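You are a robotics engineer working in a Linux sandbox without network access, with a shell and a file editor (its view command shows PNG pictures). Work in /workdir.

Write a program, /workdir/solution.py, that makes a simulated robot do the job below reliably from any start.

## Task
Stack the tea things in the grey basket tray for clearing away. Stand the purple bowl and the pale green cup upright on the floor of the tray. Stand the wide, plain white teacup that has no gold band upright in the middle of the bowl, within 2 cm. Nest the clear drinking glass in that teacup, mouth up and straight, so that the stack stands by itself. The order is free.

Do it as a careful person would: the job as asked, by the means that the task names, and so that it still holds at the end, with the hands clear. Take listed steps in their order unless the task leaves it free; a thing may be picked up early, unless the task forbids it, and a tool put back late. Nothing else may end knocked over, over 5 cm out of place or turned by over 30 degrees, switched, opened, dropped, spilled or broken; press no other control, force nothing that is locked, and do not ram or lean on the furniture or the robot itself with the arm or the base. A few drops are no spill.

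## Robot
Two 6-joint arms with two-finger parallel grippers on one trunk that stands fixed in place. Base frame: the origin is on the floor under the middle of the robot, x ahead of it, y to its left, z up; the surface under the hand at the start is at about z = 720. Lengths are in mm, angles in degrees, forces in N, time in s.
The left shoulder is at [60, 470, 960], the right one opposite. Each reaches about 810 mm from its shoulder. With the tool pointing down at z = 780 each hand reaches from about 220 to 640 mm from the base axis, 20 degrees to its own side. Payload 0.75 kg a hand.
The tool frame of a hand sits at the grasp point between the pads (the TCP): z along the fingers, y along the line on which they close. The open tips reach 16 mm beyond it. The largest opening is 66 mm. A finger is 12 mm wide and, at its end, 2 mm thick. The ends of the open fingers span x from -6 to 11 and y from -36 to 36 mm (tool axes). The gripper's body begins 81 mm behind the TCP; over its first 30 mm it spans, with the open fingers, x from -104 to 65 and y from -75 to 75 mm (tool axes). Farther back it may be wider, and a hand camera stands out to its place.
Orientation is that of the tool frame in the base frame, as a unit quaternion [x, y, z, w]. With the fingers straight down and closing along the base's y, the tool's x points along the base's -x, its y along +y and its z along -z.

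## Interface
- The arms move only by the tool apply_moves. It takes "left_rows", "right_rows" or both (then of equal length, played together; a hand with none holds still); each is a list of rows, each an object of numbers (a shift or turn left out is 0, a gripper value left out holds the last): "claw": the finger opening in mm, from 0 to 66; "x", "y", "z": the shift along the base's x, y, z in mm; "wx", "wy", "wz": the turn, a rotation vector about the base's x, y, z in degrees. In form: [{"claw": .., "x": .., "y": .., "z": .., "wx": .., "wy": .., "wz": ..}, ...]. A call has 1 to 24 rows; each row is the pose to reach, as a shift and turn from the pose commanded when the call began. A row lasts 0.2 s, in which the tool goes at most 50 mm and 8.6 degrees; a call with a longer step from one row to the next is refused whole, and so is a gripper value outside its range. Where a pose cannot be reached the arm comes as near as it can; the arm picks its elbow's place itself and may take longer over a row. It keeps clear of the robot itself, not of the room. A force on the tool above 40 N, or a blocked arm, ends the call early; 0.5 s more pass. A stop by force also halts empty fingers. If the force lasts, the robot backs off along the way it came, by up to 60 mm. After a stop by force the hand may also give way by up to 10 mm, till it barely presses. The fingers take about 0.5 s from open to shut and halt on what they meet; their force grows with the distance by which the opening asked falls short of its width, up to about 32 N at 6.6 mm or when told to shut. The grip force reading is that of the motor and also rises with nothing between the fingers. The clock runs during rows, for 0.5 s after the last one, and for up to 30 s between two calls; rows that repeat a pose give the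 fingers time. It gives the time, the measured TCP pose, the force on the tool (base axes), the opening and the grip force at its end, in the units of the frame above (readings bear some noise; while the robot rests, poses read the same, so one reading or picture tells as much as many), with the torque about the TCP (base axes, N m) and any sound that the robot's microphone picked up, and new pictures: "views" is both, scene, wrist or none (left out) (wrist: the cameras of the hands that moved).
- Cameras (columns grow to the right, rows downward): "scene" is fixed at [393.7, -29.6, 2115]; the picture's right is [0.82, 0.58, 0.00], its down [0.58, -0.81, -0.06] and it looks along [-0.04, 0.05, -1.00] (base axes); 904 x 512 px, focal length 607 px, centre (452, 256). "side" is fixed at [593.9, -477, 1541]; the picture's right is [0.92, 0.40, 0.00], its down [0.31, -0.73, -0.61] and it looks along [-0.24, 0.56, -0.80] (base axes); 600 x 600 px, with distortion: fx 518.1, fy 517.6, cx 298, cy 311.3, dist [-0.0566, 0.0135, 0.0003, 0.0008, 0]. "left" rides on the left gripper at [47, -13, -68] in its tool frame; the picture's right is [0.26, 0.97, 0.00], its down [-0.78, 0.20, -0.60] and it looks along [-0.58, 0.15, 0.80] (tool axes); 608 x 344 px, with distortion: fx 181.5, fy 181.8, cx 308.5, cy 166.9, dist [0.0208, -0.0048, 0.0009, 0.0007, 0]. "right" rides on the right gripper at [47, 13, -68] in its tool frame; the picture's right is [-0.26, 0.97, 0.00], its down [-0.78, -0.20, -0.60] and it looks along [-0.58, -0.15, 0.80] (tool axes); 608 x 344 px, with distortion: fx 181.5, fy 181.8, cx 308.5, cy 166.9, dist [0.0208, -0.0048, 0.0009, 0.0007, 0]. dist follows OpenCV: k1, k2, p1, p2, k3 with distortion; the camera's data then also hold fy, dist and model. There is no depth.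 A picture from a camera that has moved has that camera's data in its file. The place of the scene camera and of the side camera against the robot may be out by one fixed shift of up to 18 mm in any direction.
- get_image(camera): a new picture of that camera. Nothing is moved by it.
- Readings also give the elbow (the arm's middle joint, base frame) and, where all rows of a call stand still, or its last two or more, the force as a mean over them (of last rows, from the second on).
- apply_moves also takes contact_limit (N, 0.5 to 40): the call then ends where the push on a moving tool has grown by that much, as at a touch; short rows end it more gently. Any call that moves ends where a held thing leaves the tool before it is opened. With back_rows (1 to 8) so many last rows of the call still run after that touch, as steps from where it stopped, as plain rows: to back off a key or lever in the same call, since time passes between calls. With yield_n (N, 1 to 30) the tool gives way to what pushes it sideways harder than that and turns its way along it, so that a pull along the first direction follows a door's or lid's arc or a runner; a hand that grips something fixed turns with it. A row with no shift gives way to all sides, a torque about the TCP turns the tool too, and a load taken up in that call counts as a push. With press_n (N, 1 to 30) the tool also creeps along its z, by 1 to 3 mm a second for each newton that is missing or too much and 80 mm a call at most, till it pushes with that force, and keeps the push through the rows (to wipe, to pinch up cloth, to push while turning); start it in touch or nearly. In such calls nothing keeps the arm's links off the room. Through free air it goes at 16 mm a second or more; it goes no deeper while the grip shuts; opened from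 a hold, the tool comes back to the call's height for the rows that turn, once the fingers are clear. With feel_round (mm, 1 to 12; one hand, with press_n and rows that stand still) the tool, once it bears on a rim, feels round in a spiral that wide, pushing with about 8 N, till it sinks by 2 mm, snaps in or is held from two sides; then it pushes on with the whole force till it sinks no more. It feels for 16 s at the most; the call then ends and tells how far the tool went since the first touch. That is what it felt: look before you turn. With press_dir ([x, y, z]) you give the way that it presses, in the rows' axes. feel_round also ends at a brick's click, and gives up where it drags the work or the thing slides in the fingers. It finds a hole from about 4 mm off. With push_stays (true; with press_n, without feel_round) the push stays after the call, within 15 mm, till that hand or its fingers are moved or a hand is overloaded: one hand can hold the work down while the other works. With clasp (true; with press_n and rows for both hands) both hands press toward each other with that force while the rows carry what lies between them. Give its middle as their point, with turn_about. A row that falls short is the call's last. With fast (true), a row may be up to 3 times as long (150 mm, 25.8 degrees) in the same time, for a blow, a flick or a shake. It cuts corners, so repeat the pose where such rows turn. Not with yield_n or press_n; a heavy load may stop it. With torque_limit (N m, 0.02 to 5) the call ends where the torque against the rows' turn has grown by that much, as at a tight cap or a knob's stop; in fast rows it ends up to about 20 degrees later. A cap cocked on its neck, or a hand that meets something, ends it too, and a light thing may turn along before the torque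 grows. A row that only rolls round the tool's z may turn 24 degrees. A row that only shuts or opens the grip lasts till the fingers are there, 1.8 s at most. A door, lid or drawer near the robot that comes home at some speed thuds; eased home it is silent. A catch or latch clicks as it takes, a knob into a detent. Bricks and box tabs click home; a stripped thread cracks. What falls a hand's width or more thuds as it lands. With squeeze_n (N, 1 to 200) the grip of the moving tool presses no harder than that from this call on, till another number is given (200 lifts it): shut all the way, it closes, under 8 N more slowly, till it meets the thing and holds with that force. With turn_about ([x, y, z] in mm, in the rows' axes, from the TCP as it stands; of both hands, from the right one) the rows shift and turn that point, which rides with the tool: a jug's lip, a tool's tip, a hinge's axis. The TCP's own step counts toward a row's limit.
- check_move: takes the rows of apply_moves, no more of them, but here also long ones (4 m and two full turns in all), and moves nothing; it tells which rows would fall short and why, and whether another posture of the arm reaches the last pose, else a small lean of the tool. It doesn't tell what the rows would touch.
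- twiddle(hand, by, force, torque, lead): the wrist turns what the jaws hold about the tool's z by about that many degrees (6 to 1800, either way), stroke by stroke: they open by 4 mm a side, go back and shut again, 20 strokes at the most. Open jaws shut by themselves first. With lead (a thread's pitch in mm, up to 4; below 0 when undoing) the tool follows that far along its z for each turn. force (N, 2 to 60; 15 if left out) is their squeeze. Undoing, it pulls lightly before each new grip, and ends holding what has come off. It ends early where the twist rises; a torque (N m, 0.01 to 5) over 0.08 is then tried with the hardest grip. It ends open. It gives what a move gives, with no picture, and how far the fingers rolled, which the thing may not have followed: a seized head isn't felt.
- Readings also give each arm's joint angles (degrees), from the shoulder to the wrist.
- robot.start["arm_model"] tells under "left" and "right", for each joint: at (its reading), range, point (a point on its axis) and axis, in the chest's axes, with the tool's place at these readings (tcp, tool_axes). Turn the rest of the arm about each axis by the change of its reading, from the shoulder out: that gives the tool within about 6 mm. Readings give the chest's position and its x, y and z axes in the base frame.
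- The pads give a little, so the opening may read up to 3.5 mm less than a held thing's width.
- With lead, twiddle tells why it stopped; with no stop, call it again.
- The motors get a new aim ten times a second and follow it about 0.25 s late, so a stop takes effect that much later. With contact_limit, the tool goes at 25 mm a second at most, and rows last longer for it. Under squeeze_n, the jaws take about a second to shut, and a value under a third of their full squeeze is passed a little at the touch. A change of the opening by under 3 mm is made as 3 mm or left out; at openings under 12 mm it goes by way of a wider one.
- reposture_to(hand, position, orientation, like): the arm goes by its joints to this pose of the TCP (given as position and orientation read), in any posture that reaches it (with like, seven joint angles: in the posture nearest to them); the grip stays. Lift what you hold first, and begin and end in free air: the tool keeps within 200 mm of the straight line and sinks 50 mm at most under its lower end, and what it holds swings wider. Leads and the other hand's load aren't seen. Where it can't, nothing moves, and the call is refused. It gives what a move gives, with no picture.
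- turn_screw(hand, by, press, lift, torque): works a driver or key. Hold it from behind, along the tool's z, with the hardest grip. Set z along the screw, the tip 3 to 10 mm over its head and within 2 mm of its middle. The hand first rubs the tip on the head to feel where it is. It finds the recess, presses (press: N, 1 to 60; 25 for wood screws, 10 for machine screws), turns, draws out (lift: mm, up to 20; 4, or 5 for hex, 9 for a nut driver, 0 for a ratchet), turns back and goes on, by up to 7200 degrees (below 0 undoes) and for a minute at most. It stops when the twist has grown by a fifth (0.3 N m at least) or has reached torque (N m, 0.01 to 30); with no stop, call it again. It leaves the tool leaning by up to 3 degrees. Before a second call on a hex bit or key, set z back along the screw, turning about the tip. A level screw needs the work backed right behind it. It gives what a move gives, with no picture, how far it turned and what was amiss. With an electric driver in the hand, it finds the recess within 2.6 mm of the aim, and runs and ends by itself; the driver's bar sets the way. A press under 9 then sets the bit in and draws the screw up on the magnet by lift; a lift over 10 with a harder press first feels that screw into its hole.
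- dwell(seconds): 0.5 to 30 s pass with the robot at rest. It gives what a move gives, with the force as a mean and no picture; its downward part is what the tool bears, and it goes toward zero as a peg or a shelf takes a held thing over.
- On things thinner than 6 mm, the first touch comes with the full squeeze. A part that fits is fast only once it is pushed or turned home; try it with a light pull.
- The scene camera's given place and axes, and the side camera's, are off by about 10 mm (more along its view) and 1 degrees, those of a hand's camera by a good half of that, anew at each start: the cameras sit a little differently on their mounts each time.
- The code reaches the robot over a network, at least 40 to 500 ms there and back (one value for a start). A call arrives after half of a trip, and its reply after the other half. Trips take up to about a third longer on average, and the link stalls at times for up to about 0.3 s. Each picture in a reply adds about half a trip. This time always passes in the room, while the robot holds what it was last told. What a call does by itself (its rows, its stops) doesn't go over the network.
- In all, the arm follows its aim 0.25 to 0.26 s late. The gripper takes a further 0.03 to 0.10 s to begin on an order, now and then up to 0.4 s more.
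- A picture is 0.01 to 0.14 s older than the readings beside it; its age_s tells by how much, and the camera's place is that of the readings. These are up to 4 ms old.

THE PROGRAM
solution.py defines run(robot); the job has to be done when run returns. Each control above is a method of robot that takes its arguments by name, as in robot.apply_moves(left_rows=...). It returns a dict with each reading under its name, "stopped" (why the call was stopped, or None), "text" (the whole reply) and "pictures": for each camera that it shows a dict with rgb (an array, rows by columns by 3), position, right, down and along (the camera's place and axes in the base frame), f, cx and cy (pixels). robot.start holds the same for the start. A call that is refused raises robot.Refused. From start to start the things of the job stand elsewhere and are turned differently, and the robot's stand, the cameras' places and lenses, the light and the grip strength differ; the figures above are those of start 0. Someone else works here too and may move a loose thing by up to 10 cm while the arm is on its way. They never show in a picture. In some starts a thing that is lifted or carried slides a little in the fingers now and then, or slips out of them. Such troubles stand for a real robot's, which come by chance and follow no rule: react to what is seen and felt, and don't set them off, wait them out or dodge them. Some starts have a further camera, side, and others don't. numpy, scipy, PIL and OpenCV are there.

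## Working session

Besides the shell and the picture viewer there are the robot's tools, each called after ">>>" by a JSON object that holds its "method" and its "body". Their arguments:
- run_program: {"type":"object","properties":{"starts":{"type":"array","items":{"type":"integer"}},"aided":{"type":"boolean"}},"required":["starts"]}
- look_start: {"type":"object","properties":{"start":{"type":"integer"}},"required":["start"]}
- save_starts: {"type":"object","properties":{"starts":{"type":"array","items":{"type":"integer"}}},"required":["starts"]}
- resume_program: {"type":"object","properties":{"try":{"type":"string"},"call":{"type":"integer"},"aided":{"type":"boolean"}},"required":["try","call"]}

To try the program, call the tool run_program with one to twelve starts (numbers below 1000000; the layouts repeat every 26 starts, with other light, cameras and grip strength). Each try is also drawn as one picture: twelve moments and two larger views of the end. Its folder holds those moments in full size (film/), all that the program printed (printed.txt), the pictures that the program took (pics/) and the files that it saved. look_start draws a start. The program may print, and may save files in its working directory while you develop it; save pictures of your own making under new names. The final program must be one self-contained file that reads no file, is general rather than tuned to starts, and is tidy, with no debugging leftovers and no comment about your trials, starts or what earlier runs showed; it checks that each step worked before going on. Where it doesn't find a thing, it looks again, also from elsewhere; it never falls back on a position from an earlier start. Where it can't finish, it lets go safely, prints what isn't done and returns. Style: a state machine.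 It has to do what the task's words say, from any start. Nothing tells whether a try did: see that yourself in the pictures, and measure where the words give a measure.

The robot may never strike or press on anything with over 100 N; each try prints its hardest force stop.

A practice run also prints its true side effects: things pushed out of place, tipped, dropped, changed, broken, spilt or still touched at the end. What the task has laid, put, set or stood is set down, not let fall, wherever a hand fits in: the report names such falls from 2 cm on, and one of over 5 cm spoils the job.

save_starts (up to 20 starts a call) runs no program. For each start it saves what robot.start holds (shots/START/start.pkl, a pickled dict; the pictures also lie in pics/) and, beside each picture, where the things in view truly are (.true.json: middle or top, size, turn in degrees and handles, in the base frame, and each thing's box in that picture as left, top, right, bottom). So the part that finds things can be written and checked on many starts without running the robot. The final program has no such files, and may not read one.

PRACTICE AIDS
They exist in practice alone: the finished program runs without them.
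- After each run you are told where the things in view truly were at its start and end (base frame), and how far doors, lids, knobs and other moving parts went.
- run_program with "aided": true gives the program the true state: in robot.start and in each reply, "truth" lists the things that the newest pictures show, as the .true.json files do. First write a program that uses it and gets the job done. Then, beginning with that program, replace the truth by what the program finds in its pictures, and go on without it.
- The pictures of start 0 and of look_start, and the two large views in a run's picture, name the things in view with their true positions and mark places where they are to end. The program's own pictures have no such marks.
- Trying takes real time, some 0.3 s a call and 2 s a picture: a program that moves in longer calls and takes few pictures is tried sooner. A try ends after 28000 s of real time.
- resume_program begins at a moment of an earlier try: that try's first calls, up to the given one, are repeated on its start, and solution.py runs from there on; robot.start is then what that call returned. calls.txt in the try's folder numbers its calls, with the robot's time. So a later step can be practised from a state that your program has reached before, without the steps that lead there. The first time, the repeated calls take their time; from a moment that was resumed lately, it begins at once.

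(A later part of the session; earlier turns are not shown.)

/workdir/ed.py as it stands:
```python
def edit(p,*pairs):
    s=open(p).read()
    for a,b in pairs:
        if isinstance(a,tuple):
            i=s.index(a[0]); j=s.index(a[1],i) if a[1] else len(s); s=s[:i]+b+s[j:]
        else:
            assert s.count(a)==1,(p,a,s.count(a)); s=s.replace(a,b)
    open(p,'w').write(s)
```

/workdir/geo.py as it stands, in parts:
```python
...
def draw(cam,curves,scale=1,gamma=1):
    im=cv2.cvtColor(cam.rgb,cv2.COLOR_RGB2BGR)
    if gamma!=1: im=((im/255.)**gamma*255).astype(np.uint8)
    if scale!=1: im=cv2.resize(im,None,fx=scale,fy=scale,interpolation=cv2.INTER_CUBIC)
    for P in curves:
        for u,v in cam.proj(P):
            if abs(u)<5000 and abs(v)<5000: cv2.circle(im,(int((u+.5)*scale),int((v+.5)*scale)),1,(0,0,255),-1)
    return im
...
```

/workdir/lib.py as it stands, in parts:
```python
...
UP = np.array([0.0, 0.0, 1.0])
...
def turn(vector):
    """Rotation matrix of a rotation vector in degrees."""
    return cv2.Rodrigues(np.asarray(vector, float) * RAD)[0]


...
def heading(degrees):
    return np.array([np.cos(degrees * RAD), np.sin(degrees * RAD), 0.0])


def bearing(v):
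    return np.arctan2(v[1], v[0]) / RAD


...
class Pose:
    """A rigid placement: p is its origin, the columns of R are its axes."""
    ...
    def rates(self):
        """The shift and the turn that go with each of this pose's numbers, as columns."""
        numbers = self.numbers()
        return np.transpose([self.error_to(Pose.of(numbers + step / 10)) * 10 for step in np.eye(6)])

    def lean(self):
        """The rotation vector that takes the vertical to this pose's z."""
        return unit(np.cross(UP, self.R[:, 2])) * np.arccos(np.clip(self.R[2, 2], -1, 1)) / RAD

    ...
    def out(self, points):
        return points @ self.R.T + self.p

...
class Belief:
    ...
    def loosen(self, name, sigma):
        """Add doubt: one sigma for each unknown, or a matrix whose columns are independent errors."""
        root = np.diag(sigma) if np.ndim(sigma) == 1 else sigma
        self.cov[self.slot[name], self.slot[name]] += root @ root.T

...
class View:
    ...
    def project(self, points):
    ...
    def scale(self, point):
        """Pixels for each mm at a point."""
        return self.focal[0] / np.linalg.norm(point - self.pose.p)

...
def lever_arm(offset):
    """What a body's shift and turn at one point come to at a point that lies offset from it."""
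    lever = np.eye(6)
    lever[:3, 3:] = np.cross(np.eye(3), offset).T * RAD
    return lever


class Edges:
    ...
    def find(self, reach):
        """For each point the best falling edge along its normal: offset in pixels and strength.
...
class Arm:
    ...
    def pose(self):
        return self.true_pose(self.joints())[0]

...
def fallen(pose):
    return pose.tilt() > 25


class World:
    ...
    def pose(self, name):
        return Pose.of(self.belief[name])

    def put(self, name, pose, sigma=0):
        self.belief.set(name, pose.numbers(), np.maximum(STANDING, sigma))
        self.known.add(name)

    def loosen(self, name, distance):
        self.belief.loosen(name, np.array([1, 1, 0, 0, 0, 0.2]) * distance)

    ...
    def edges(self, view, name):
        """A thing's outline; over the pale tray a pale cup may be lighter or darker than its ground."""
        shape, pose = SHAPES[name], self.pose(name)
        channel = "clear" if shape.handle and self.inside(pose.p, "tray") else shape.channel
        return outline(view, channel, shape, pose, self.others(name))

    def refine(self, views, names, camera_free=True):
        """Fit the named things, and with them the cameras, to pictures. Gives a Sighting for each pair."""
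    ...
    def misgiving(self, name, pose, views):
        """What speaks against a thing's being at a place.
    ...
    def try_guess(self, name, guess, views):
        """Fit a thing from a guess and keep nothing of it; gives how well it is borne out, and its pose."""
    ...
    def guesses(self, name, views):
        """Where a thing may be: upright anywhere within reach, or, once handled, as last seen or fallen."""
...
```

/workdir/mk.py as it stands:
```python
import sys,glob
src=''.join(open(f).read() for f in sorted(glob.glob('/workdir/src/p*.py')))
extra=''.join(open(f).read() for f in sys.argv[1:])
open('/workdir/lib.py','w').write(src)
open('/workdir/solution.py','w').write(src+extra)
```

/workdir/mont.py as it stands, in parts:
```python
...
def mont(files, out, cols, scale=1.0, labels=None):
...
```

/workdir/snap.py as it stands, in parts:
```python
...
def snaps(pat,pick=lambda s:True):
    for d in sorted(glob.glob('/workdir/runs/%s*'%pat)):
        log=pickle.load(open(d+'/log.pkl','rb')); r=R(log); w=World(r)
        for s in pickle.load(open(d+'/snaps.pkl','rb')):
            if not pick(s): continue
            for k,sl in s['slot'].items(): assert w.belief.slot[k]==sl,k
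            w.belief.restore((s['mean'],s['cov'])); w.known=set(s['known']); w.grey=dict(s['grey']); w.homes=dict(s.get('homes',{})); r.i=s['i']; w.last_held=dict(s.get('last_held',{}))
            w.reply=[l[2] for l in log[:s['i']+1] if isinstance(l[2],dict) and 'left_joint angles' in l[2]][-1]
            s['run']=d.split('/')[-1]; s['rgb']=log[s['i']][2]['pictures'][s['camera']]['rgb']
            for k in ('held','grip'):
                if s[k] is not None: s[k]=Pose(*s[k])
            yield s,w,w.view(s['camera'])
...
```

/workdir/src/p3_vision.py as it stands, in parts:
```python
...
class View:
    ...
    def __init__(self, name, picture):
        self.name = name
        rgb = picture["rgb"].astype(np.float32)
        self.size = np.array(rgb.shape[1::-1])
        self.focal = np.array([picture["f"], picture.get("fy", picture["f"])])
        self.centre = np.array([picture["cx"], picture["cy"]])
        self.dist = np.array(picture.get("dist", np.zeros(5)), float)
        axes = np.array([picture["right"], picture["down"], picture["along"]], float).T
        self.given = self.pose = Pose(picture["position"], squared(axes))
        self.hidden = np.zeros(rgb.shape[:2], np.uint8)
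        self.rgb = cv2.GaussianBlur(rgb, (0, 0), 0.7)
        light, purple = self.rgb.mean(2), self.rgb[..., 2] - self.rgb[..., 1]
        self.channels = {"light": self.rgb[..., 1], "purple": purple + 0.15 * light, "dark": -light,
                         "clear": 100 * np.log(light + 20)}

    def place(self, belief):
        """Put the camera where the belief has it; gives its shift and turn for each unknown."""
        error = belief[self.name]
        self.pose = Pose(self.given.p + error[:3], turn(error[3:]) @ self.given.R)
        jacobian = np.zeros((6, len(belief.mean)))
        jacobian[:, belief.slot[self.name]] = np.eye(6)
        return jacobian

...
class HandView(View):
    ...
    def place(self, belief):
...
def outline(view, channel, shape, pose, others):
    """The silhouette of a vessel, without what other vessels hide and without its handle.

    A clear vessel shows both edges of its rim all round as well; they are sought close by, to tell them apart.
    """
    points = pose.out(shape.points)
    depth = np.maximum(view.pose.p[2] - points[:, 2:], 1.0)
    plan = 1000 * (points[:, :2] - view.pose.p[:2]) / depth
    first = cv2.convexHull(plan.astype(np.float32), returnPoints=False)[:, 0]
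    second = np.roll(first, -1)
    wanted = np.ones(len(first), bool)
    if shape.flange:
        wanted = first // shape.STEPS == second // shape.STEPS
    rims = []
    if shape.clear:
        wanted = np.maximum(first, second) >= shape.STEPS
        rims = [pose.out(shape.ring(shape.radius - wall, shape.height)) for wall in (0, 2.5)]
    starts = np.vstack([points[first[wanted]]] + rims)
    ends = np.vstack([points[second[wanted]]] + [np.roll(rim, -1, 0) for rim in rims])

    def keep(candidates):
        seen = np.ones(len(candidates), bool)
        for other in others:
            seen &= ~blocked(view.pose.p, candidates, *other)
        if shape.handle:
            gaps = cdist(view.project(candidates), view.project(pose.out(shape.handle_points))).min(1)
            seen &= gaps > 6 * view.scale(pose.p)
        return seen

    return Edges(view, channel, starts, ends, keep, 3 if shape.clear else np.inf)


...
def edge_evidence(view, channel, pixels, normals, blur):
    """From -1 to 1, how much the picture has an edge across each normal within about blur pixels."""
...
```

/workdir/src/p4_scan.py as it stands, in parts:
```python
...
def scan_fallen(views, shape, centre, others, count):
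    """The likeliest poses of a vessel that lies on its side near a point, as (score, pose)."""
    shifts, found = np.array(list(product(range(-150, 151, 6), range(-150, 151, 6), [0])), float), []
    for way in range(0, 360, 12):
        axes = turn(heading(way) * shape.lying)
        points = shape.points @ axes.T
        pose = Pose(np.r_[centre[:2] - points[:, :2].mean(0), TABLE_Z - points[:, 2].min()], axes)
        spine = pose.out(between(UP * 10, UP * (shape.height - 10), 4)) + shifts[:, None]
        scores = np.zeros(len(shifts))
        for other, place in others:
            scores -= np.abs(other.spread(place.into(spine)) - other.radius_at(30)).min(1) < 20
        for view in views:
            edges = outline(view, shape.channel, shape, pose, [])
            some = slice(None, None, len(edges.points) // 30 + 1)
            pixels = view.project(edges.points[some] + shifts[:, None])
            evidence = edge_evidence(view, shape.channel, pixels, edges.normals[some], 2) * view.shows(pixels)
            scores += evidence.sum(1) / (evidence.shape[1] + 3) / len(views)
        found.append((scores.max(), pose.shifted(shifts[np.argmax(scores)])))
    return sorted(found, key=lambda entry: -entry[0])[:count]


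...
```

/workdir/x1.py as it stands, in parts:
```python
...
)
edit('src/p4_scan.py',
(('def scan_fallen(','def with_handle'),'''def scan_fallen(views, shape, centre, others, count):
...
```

View /workdir/v/a.png

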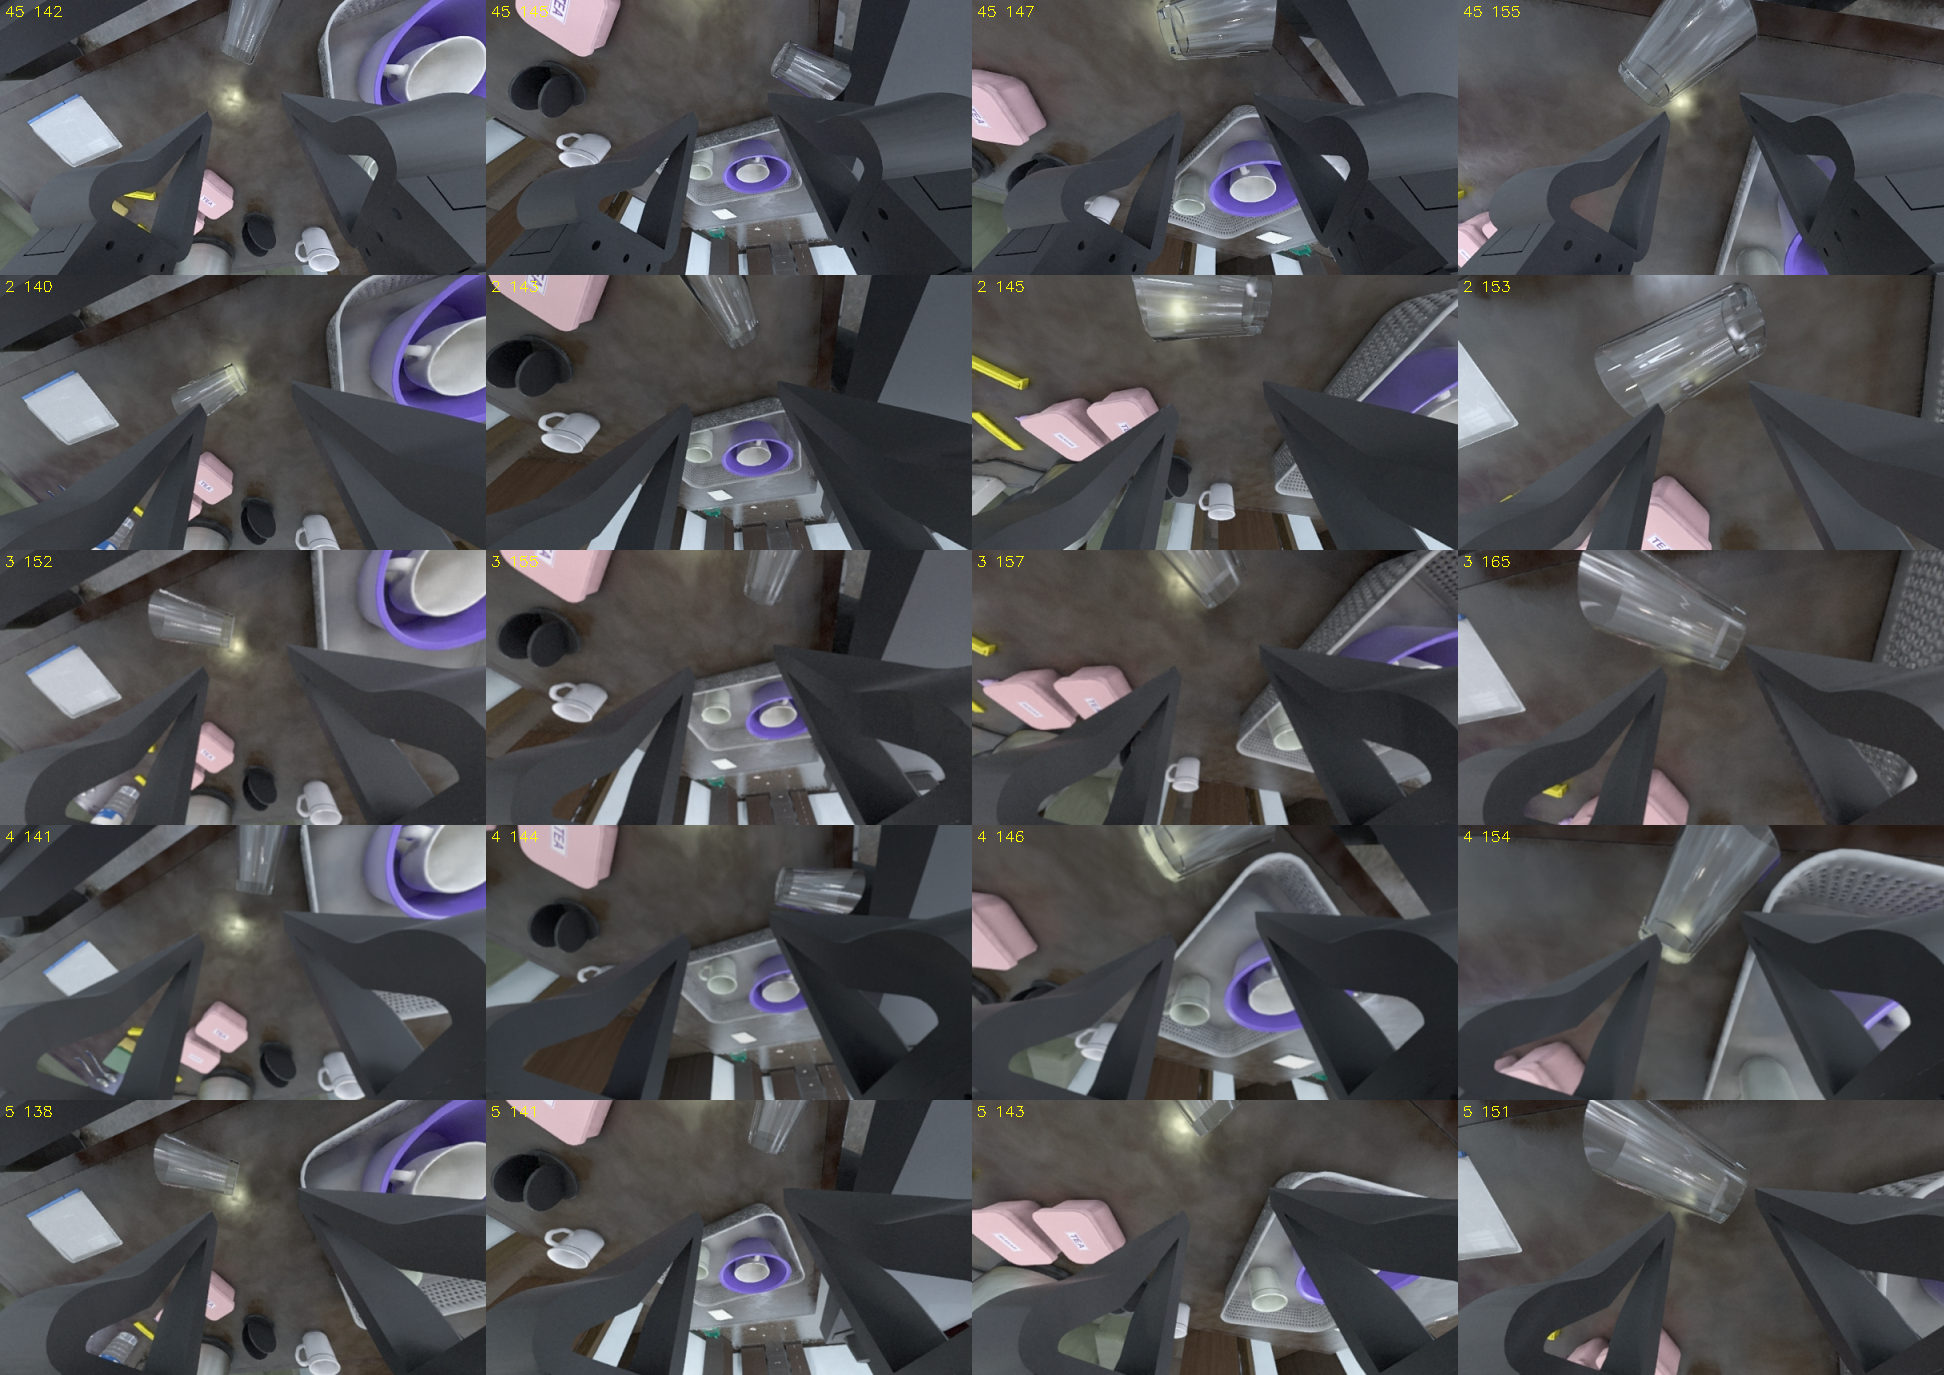

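```bash
cd /workdir; python3 - <<'E'
from ed import edit
edit('src/p3_vision.py',
 ('''        self.channels = {"light": self.rgb[..., 1], "purple": purple + 0.15 * light, "dark": -light,
                         "clear": 100 * np.log(light + 20)}''',
  '''        self.channels = {"light": self.rgb[..., 1], "purple": purple + 0.15 * light, "dark": -light,
                         "clear": 100 * np.log(light + 20), "sheen": 150 * np.log(light + 20)}'''),
 ('''    A clear vessel shows both edges of its rim all round as well; they are sought close by, to tell them apart.
    """
''','''    A clear vessel shows both edges of its rim all round as well; they are sought close by, to tell them apart.
    On its side it shows only by its sheen.
    """
    rimmed = shape.clear and not fallen(pose)
    if shape.clear and not rimmed:
        channel = "sheen"
'''),
 ("    if shape.clear:\n        wanted = np.maximum","    if rimmed:\n        wanted = np.maximum"),
 ("3 if shape.clear else np.inf)","3 if rimmed else np.inf)"))
edit('src/p4_scan.py',("edge_evidence(view, shape.channel, pixels","edge_evidence(view, edges.channel, pixels"))
E
python3 mk.py; cat > k1.py <<'E'
from snap import *
import time,sys
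def data():
    for run in ['026_start%d'%s for s in (45,2,3,4,5)]+['019_start29']:
        t=open('runs/%s/trace.txt'%run).read().split('\n'); i0=[int(l.split()[0]) for l in t if 'STAGED' in l][0]
        V=[]
        for s,w,v in snaps(run+'/',lambda s:s['i']>i0 and (run[:3]!='019' or s['i']<160)): V.append((s,v))
        for _,v in V: v.place(w.belief)
        yield run,w,V
if __name__=='__main__':
  ims=[]
  for run,w,V in data():
    name='glass'; w.known.discard(name); w.last_held[name]=w.pose(name).p
    T=np.array(V[-1][0]['truth'][name]['centre'])
    allv=[v for _,v in V]; base=allv[:2]+allv[-2:]
    for vs in (base,base[:3],base[2:3]):
        t=time.process_time(); print(run,len(vs),T)
        for g in w.guesses(name,vs):
            sup,p=w.try_guess(name,g,vs); print('   ',g.out(UP*54)-T,g.lean()[:2],'%.2f'%sup,p.out(UP*54)-T,p.lean()[:2],'mis %.2f'%w.misgiving(name,p,vs))
        print('%.0fs'%(time.process_time()-t))
E
sed -i "s#'/workdir/runs/%s\*'%pat#('/workdir/runs/%s*'%pat if pat[-1]!='/' else '/workdir/runs/'+pat[:-1])#" snap.py; python3 k1.py
```

```text
026_start45 4 [233.0 -213.0 750.0]
    [ 94.7 -27.8  24.0] [ -0.0   0.0] 0.15 [ 96.9  -8.6  23.5] [-10.7   0.8] mis 0.00
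    [  4.6   2.3   1.9] [-56.9 -63.2] -0.03 [  6.0   0.8  -0.1] [-56.9 -63.6] mis 0.61
    [  4.9   8.1   1.9] [ 42.5  73.6] 0.34 [  7.7   7.1   8.7] [ 46.2  70.5] mis 0.07
    [ -1.2   2.1   1.9] [ 56.9  63.2] 0.31 [  7.8   7.1   8.4] [ 46.5  70.2] mis 0.07
    [  4.6   2.3   1.9] [-68.8 -50.0] -0.08 [  5.2   1.3  -0.3] [-59.6 -66.1] mis 0.62
    [  4.8   2.1   1.9] [ 68.8  50.0] 0.33 [  2.8   2.2   7.6] [ 66.1  52.9] mis 0.08
4s
026_start45 3 [233.0 -213.0 750.0]
    [ 94.7 -27.8  24.0] [ -0.0   0.0] 0.17 [ 96.1 -24.2  25.0] [ -0.9   1.3] mis 0.00
    [  4.9   8.1   1.9] [ 42.5  73.6] 0.40 [  5.3   5.4   5.9] [ 40.7  75.8] mis 0.00
    [ -1.2  -3.9   1.9] [ 56.9  63.2] 0.33 [  0.1  -1.8  -8.0] [ 67.0  73.8] mis 0.04
    [ 10.6   2.3   1.9] [-68.8 -50.0] 0.35 [  6.7   1.6  -0.1] [-56.8 -60.3] mis 0.20
    [ -1.4  14.3   1.9] [-56.9 -63.2] 0.22 [  4.6   2.7  -2.9] [-60.1 -67.4] mis 0.21
    [  4.8   2.1   1.9] [ 68.8  50.0] 0.31 [  2.8   1.5   7.0] [ 62.9  53.3] mis 0.02
3s
026_start45 1 [233.0 -213.0 750.0]
    [ 94.7 -27.8  24.0] [ -0.0   0.0] 0.27 [ 87.2 -22.3  23.5] [ -4.5  -4.3] mis 0.00
    [178.6 122.1   1.9] [ 26.3 -80.8] 0.26 [179.5 123.8   3.1] [ 24.1 -80.5] mis 0.03
    [178.6 116.2   1.9] [  8.9 -84.5] 0.35 [180.2 119.3   3.4] [ 12.3 -83.0] mis 0.02
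    [172.9 116.2   1.9] [  8.9  84.5] 0.36 [175.0 116.9   1.5] [  9.1  85.1] mis 0.00
    [ 10.8  38.3   1.9] [-68.8  50.0] 0.34 [  8.6  34.8  -2.1] [-70.5  54.1] mis 0.00
    [124.9 122.1   1.9] [ 26.3  80.8] 0.25 [124.3 119.3   1.4] [ 23.0  81.8] mis 0.00
1s
026_start2 4 [338.0 -321.0 751.0]
    [ 57.0 318.5  40.4] [  0.0   0.0] 0.25 [ 55.5 320.8  38.4] [ -0.8   5.3] mis 0.14
    [-20.3  80.5  22.8] [ -0.2   0.0] 0.07 [-18.1  96.4  21.4] [-11.1  -0.1] mis 0.00
    [  3.7  -3.8   0.9] [ 83.1  17.7] 0.36 [  0.9  -3.5  -4.5] [ 81.7  17.3] mis 0.13
    [ -2.3  -3.8   0.9] [ 85.0   0.0] 0.40 [  1.1  -4.0  -3.7] [ 79.6  15.3] mis 0.12
    [  3.7  -3.5   0.9] [-85.0   0.0] 0.35 [  1.8  -3.2 -10.1] [-91.2  -0.7] mis 0.00
    [  9.7  -3.8   0.9] [ 77.7  34.6] 0.30 [  9.6  -2.5   1.5] [ 72.5  32.5] mis 0.00
    [-20.4  26.5   0.9] [-68.8 -50.0] 0.20 [-16.4  27.8  13.2] [-66.5 -37.2] mis 0.00
4s
026_start2 3 [338.0 -321.0 751.0]
    [-20.3  80.5  22.8] [ -0.2   0.0] 0.10 [-14.7  78.0  23.4] [ -0.6   3.4] mis 0.00
    [  3.7  -3.8   0.9] [ 83.1  17.7] 0.42 [  0.7  -4.0  -3.9] [ 80.2  16.3] mis 0.14
    [  3.7  -3.5   0.9] [-85.0   0.0] 0.35 [  1.7  -2.3  -9.3] [-89.7  -0.7] mis 0.00
    [ -2.3  -3.8   0.9] [ 85.0   0.0] 0.41 [  0.9  -9.6 -12.3] [ 94.4  13.5] mis 0.08
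    [  9.7   2.2   0.9] [ 77.7  34.6] 0.41 [  0.5  -3.6  -3.7] [ 80.8  16.9] mis 0.16
    [  3.7   8.5   0.9] [-83.1  17.7] 0.31 [  1.9  -2.9 -11.2] [-97.5   1.7] mis 0.00
3s
026_start2 1 [338.0 -321.0 751.0]
    [-30.5 223.5  25.7] [  0.0   0.0] 0.51 [-28.6 222.4  25.7] [  0.7   1.4] mis 0.02
    [-20.3  80.5  22.8] [ -0.2   0.0] 0.09 [-25.3  83.8  22.6] [ -3.2  -4.2] mis 0.00
    [  3.7  -3.8   0.9] [ 83.1  17.7] 0.45 [  1.9  -2.0   1.8] [ 81.4  19.1] mis 0.20
    [  3.7  -3.5   0.9] [-85.0   0.0] 0.39 [  3.4  -4.8 -10.4] [-96.3  -3.6] mis 0.00
    [ -2.4  -3.5   0.9] [-83.1 -17.7] 0.57 [ -0.8  -5.0  -9.6] [-94.7 -16.7] mis 0.00
    [-92.3 230.2   0.9] [ 77.7  34.6] 0.14 [-92.7 234.2   6.4] [ 73.5  27.6] mis 0.20
    [-92.4 230.5   0.9] [-77.7 -34.6] 0.31 [-89.8 230.9  -0.1] [-80.6 -30.1] mis 0.00
1s
026_start3 4 [275.0 -316.0 751.0]
    [-20.0 211.0  26.0] [  0.0   0.0] 0.26 [-16.4 212.4  27.0] [  2.1   3.1] mis 0.00
    [ 32.5 303.5  40.3] [  0.0   0.0] 0.22 [ 30.7 302.3  38.5] [  1.2  -6.7] mis 0.05
    [ 49.0  79.1  22.7] [  0.0   0.0] 0.12 [ 52.0  76.7  20.6] [  2.2   2.2] mis 0.00
    [  1.1 -10.8   0.9] [-56.9  63.2] 0.34 [ -1.3 -11.0  -7.6] [-63.2  59.1] mis 0.00
    [  6.9  -5.0   0.9] [ 68.8 -50.0] 0.19 [  6.0  -2.8  -0.8] [ 68.2 -45.2] mis 0.29
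    [  7.0  -5.0   0.9] [ 77.7 -34.6] 0.17 [  4.9  -3.4  -2.3] [ 69.1 -44.9] mis 0.30
    [ 13.1 -10.8   0.9] [-68.8  50.0] 0.32 [ 13.6  -8.9   8.8] [-62.4  43.1] mis 0.00
    [  6.9  -5.0   0.9] [ 56.9 -63.2] 0.08 [  7.7  -2.0   0.1] [ 71.8 -51.2] mis 0.35
5s
026_start3 3 [275.0 -316.0 751.0]
    [-52.5 221.0  26.0] [  0.0   0.0] 0.36 [-54.8 219.3  25.9] [  1.3   0.6] mis 0.00
    [ 49.0  79.1  22.7] [  0.0   0.0] 0.13 [ 48.7  78.4  21.5] [  1.0  -0.4] mis 0.00
    [  7.1  -4.8   0.9] [-77.7  34.6] 0.35 [ 14.1  -8.5   7.0] [-64.3  43.4] mis 0.00
    [  6.9   1.0   0.9] [ 68.8 -50.0] 0.19 [  6.7  -2.6  -2.6] [ 68.5 -45.1] mis 0.36
    [  7.0  -5.0   0.9] [ 77.7 -34.6] 0.14 [  3.6  -1.1 -25.2] [ 89.8 -49.7] mis 0.37
    [  1.0  -4.8   0.9] [-83.1  17.7] 0.29 [ -2.7  -0.2   8.9] [-77.2  13.8] mis 0.00
    [ 13.1 -10.8   0.9] [-68.8  50.0] 0.38 [ 13.7  -6.3   5.6] [-65.5  53.9] mis 0.00
3s
026_start3 1 [275.0 -316.0 751.0]
    [-52.5 221.0  26.0] [  0.0   0.0] 0.36 [-54.8 219.3  25.9] [  1.3   0.6] mis 0.00
    [ 49.0  79.1  22.7] [  0.0   0.0] 0.32 [ 40.3  83.0  22.1] [ -2.9  -6.6] mis 0.00
    [-35.0   0.9   0.9] [ 83.1  17.7] 0.13 [-31.6   1.3  -3.6] [ 86.3  24.8] mis 0.26
    [  0.9   1.0   0.9] [ 26.3 -80.8] 0.30 [ -1.1   0.7   4.1] [ 24.3 -78.3] mis 0.11
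    [-34.9   1.0   0.9] [ 77.7  34.6] 0.31 [-35.1   3.0   1.8] [ 77.4  32.2] mis 0.05
    [-29.0  -4.8   0.9] [-83.1 -17.7] 0.43 [-29.9  -4.0  -4.9] [-89.2 -16.0] mis 0.00
    [  6.9 -11.0   0.9] [ 68.8 -50.0] -0.00 [  7.2  -5.1   6.1] [ 61.5 -50.4] mis 0.48
1s
026_start4 4 [251.0 -246.0 751.0]
    [111.5 193.5  40.0] [  0.0   0.0] 0.20 [115.7 192.5  39.5] [ -3.4   0.4] mis 0.08
    [224.0 -186.5  23.0] [  0.0   0.0] 0.12 [224.0 -184.9  21.6] [  1.8   0.5] mis 0.01
    [ 71.4 -45.3  22.8] [  0.1   0.1] 0.13 [ 72.7 -55.4  21.4] [  9.8  -0.3] mis 0.00
    [ -0.9  -3.2   0.9] [-42.5 -73.6] 0.48 [ -2.1  -0.1  -5.9] [-44.8 -76.4] mis 0.00
    [ -0.9  -3.1   0.9] [-56.9 -63.2] 0.47 [ -2.2  -0.3  -5.7] [-45.4 -76.4] mis 0.00
    [ -0.6  -3.3   0.9] [ 26.3  80.8] 0.38 [ -0.2   1.5   7.4] [ 27.7  77.4] mis 0.00
    [ -0.6   2.7   0.9] [ 42.5  73.6] 0.37 [  2.0   2.4   9.4] [ 32.9  76.1] mis 0.01
    [ -6.6  -9.3   0.9] [ 56.9  63.2] 0.38 [ -3.4  -5.8   9.4] [ 52.6  62.0] mis 0.03
5s
026_start4 3 [251.0 -246.0 751.0]
    [104.0 128.5  29.1] [  0.0   0.0] 0.32 [101.4 136.2  26.6] [ -6.3  -1.4] mis 0.01
    [109.0 193.5  40.0] [  0.0   0.0] 0.05 [113.8 195.9  41.4] [ -3.1   3.2] mis 0.27
    [ 71.4 -45.3  22.8] [  0.1   0.1] 0.12 [ 68.8 -49.3  22.2] [  4.1  -2.8] mis 0.05
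    [ -0.6  -3.3   0.9] [ 26.3  80.8] 0.36 [ -1.0   1.5   6.8] [ 26.6  77.7] mis 0.00
    [ -0.9  -3.2   0.9] [-42.5 -73.6] 0.47 [ -2.1  -0.1  -6.1] [-44.4 -76.3] mis 0.02
    [ -6.6  -9.3   0.9] [ 56.9  63.2] 0.42 [ -3.8  -6.6   9.9] [ 51.5  61.7] mis 0.00
    [ -0.9   2.9   0.9] [-56.9 -63.2] 0.39 [ -2.1  -0.3  -5.8] [-44.8 -76.3] mis 0.08
    [  5.1  -3.2   0.9] [-26.3 -80.8] 0.22 [  2.1  -1.2  -0.1] [-38.8 -83.0] mis 0.19
3s
026_start4 1 [251.0 -246.0 751.0]
    [269.0 -166.5  23.0] [  0.0   0.0] 0.47 [269.8 -167.3  23.0] [  0.4   0.9] mis 0.06
    [ 34.0  96.0  25.4] [  0.0   0.0] 0.38 [ 21.2  89.9  24.5] [  4.6  -9.9] mis 0.00
    [ 71.4 -45.3  22.8] [  0.1   0.1] 0.35 [ 66.0 -57.4  21.9] [  9.3  -6.4] mis 0.00
    [ 71.1  92.8   0.9] [-26.3 -80.8] 0.45 [ 73.1  89.6  -1.7] [-19.8 -85.2] mis 0.00
    [ 83.1  92.8   0.9] [ -8.9 -84.5] 0.53 [ 82.2  89.4   1.3] [-16.2 -83.8] mis 0.00
    [ 77.4  98.7   0.9] [ 26.3  80.8] 0.38 [ 78.1  96.3  -1.0] [ 27.6  82.5] mis 0.00
    [ 95.4  92.8   0.9] [  8.9  84.5] 0.38 [ 89.5  88.5   4.7] [  4.2  81.6] mis 0.00
    [131.3 -27.1   0.9] [-85.0   0.0] 0.23 [135.1 -31.0   6.2] [-80.3   3.7] mis 0.00
1s
026_start5 4 [274.0 -316.0 751.0]
    [ 40.5  78.5  23.1] [ -0.0  -0.0] 0.11 [ 48.4  74.7  23.4] [  4.4   5.4] mis 0.00
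    [ -1.5   0.4   0.9] [ 68.8 -50.0] 0.22 [ -4.3  -1.1  -2.8] [ 70.1 -46.4] mis 0.34
    [ -7.3   0.6   0.9] [-56.9  63.2] 0.37 [ -6.2  -5.4  -1.8] [-64.8  64.2] mis 0.00
    [ -7.4  -5.4   0.9] [-77.7  34.6] 0.42 [ -6.7  -3.1  -0.2] [-85.5  34.6] mis 0.00
    [ -1.5   0.3   0.9] [ 77.7 -34.6] 0.23 [ -5.1  -0.3  -2.2] [ 72.5 -44.7] mis 0.33
    [ -1.4  -5.4   0.9] [-68.8  50.0] 0.33 [  3.0  -4.3   7.9] [-65.9  56.8] mis 0.00
4s
026_start5 3 [274.0 -316.0 751.0]
    [ 40.5  78.5  23.1] [ -0.0  -0.0] 0.05 [ 42.3  76.3  22.7] [  1.6   0.8] mis 0.08
    [ -1.5   0.4   0.9] [ 68.8 -50.0] 0.26 [ -4.8  -1.5  -3.1] [ 69.8 -46.2] mis 0.34
    [ -7.4  -5.4   0.9] [-77.7  34.6] 0.40 [ -6.7  -3.0   0.9] [-83.0  33.8] mis 0.00
    [ -1.4  -5.4   0.9] [-68.8  50.0] 0.34 [  2.2  -5.9   5.5] [-66.5  56.6] mis 0.00
    [ -7.3  -5.4   0.9] [-56.9  63.2] 0.41 [ -8.3  -7.3  -6.1] [-68.0  63.5] mis 0.00
    [ -1.6   0.4   0.9] [ 56.9 -63.2] 0.25 [ -4.3  -1.5  -2.7] [ 69.1 -46.5] mis 0.35
3s
026_start5 1 [274.0 -316.0 751.0]
    [ 40.5  78.5  23.1] [ -0.0  -0.0] 0.09 [ 41.8  68.0  22.5] [  9.4   0.1] mis 0.23
    [ -7.5   0.4   0.9] [ 68.8 -50.0] 0.36 [ -5.5  -0.5  -1.6] [ 73.8 -45.7] mis 0.35
    [ -7.4  -5.4   0.9] [-77.7  34.6] 0.32 [ -8.2  -5.2  -0.4] [-80.6  32.4] mis 0.14
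    [ -1.4  -5.4   0.9] [-68.8  50.0] 0.27 [ -2.5  -6.3   2.8] [-70.6  45.2] mis 0.14
    [ -7.3   0.6   0.9] [-56.9  63.2] 0.29 [ -8.7  -2.0   4.1] [-59.2  59.6] mis 0.11
    [ -1.6  -5.6   0.9] [ 56.9 -63.2] -0.09 [ -0.7  -6.4  -4.0] [ 64.8 -61.6] mis 0.38
1s
019_start29 4 [303.0 -205.0 751.0]
    [212.0 120.0  25.7] [  0.0   0.0] 0.34 [212.1 122.5  23.0] [  3.0   0.1] mis 0.01
    [ 37.0 212.5  40.9] [  0.0   0.0] 0.23 [ 37.9 209.9  43.4] [  0.3   3.2] mis 0.17
    [  3.8   5.8   0.9] [-26.3 -80.8] 0.65 [  3.2   2.9  -0.7] [-29.7 -76.5] mis 0.00
    [ -1.9   5.7   0.9] [  8.9  84.5] 0.40 [  3.0   4.7   3.2] [ 14.3  88.5] mis 0.00
    [  3.8   5.8   0.9] [-42.5 -73.6] 0.67 [  3.1   2.7  -0.8] [-30.2 -76.4] mis 0.00
    [  3.8  -0.2   0.9] [ -8.9 -84.5] 0.65 [  3.3   3.1  -0.7] [-29.2 -76.5] mis 0.00
    [ 10.1  -0.3   0.9] [ 26.3  80.8] 0.39 [  3.3   4.8   3.5] [ 14.9  88.5] mis 0.00
4s
019_start29 3 [303.0 -205.0 751.0]
    [ 37.0 210.0  40.9] [  0.0   0.0] 0.31 [ 38.2 210.1  41.6] [ -0.6   2.5] mis 0.21
    [-53.0 110.0  25.7] [  0.0   0.0] 0.36 [-55.7 109.9  25.8] [ -0.2  -1.9] mis 0.02
    [  3.8   5.8   0.9] [-26.3 -80.8] 0.31 [  3.6   2.8  -0.4] [-30.3 -77.5] mis 0.28
    [  3.8   5.8   0.9] [-42.5 -73.6] 0.36 [  3.4   2.4  -0.4] [-30.9 -77.4] mis 0.27
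    [ -1.9   5.7   0.9] [  8.9  84.5] 0.40 [  1.7   4.9   4.3] [ 14.5  86.5] mis 0.00
    [  3.8  -0.2   0.9] [ -8.9 -84.5] 0.27 [  5.2   3.9   2.3] [-26.8 -80.3] mis 0.30
    [ 10.1  -0.3   0.9] [ 26.3  80.8] 0.43 [  2.9   4.6   4.6] [ 15.8  86.0] mis 0.00
3s
019_start29 1 [303.0 -205.0 751.0]
    [204.5 -167.5  23.0] [  0.0   0.0] 0.45 [204.9 -167.3  23.0] [ -0.4  -0.4] mis 0.01
    [209.5 100.0  25.7] [  0.0   0.0] 0.37 [208.3  96.4  25.7] [  2.9  -0.6] mis 0.00
    [-53.0 110.0  25.7] [  0.0   0.0] 0.36 [-55.7 109.9  25.8] [ -0.2  -1.9] mis 0.02
    [  4.1   5.7   0.9] [  8.9  84.5] 0.48 [  2.9   1.1  -6.7] [ 16.1  91.2] mis 0.00
    [ -2.0  -6.3   0.9] [ 42.5  73.6] 0.43 [  0.6  -7.0  -3.7] [ 39.6  80.9] mis 0.00
    [189.8  29.7   0.9] [  8.9 -84.5] 0.34 [189.8  30.5  -0.4] [  4.5 -86.5] mis 0.00
    [ -1.9  -0.3   0.9] [ 26.3  80.8] 0.53 [  2.7   1.2  -6.7] [ 18.2  91.2] mis 0.00
    [ 28.1 113.8   0.9] [ -8.9  84.5] 0.42 [ 23.4 113.8   8.0] [ -4.7  78.3] mis 0.00
1s
```

```bash
cd /workdir; cat > k2.py <<'E'
from k1 import *
LEAN={'026_start45':(-57,-63),'026_start2':(82,18),'026_start3':(70,-47),'026_start4':(-42,-74),'026_start5':(70,-47),'019_start29':(-30,-78)}
def lying(c,way,tilt=85):
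    R=turn(heading(way)*tilt); return Pose(np.array(c)-R@(UP*54),R)
def flat(w,name,pose,s=(6,6,0.7,0.5,0.5,8)):
    w.put(name,pose); w.belief.loosen(name,np.linalg.solve(pose.rates(),lever_arm(pose.p-pose.out(UP*54))*s))
if __name__=='__main__':
  ims=[];lab=[]
  for run,w,V in data():
    T=np.array(V[-1][0]['truth']['glass']['centre'])
    p=lying(T,bearing(LEAN[run])); flat(w,'glass',p); vs=[v for _,v in V]
    sg=w.refine(vs,['glass']); q=w.pose('glass')
    print(run,q.out(UP*54)-T,q.lean()[:2],' '.join('%d/%.2f'%(x.count,x.support) for x in sg.values()))
    for k in ([0,5,6,7] if len(V)>4 else [0,1,2,3]):
        s,v=V[k]; v.place(w.belief); e=w.edges(v,'glass'); o,st=e.find(3); g=(np.abs(o)<1.3)&(st>3)
        c=v.project(q.out(UP*54)); z=v.scale(q.p)*170
        im=draw(s,[(e.pixels[g],(0,255,0)),(e.pixels[~g],(0,0,255))],sc=max(1,int(round(330/z))),crop=(c[0],c[1],z,z))
        ims.append(cv2.resize(im,(300,300))); lab.append('%s %d'%(run[4:],k))
  mont(ims,'v/a.png',6,1,lab)
E
python3 k2.py
```

```text
026_start45 [  5.8   0.7  -0.7] [-57.0 -63.1] 49/0.45 53/0.92 64/0.70 80/0.62 69/0.49 90/0.59 82/0.76 57/0.65 58/0.72
026_start2 [  1.0  -2.4  -1.4] [ 82.6  17.4] 49/0.43 56/0.71 73/0.75 81/0.33 78/0.60 132/0.69 94/0.73 48/0.81 44/0.25
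026_start3 [  4.5  -1.0  -0.9] [ 72.8 -43.4] 76/0.79 43/0.65 48/0.35 98/0.83 70/0.73 122/0.60 45/0.24 52/0.35 62/0.37
026_start4 [  0.3  -2.3  -2.0] [-44.7 -71.9] 52/0.25 52/0.71 60/0.62 86/0.77 67/0.36 96/0.42 65/0.46 37/0.54 54/0.50
026_start5 [ -5.3   0.3  -0.9] [ 72.5 -44.3] 76/0.59 42/0.79 32/0.25 98/0.93 62/0.79 120/0.66 41/0.37 59/0.88 66/0.62
019_start29 [  3.9   2.5  -0.2] [-30.9 -79.0] 51/0.65 47/0.72 50/0.80 29/0.72
```

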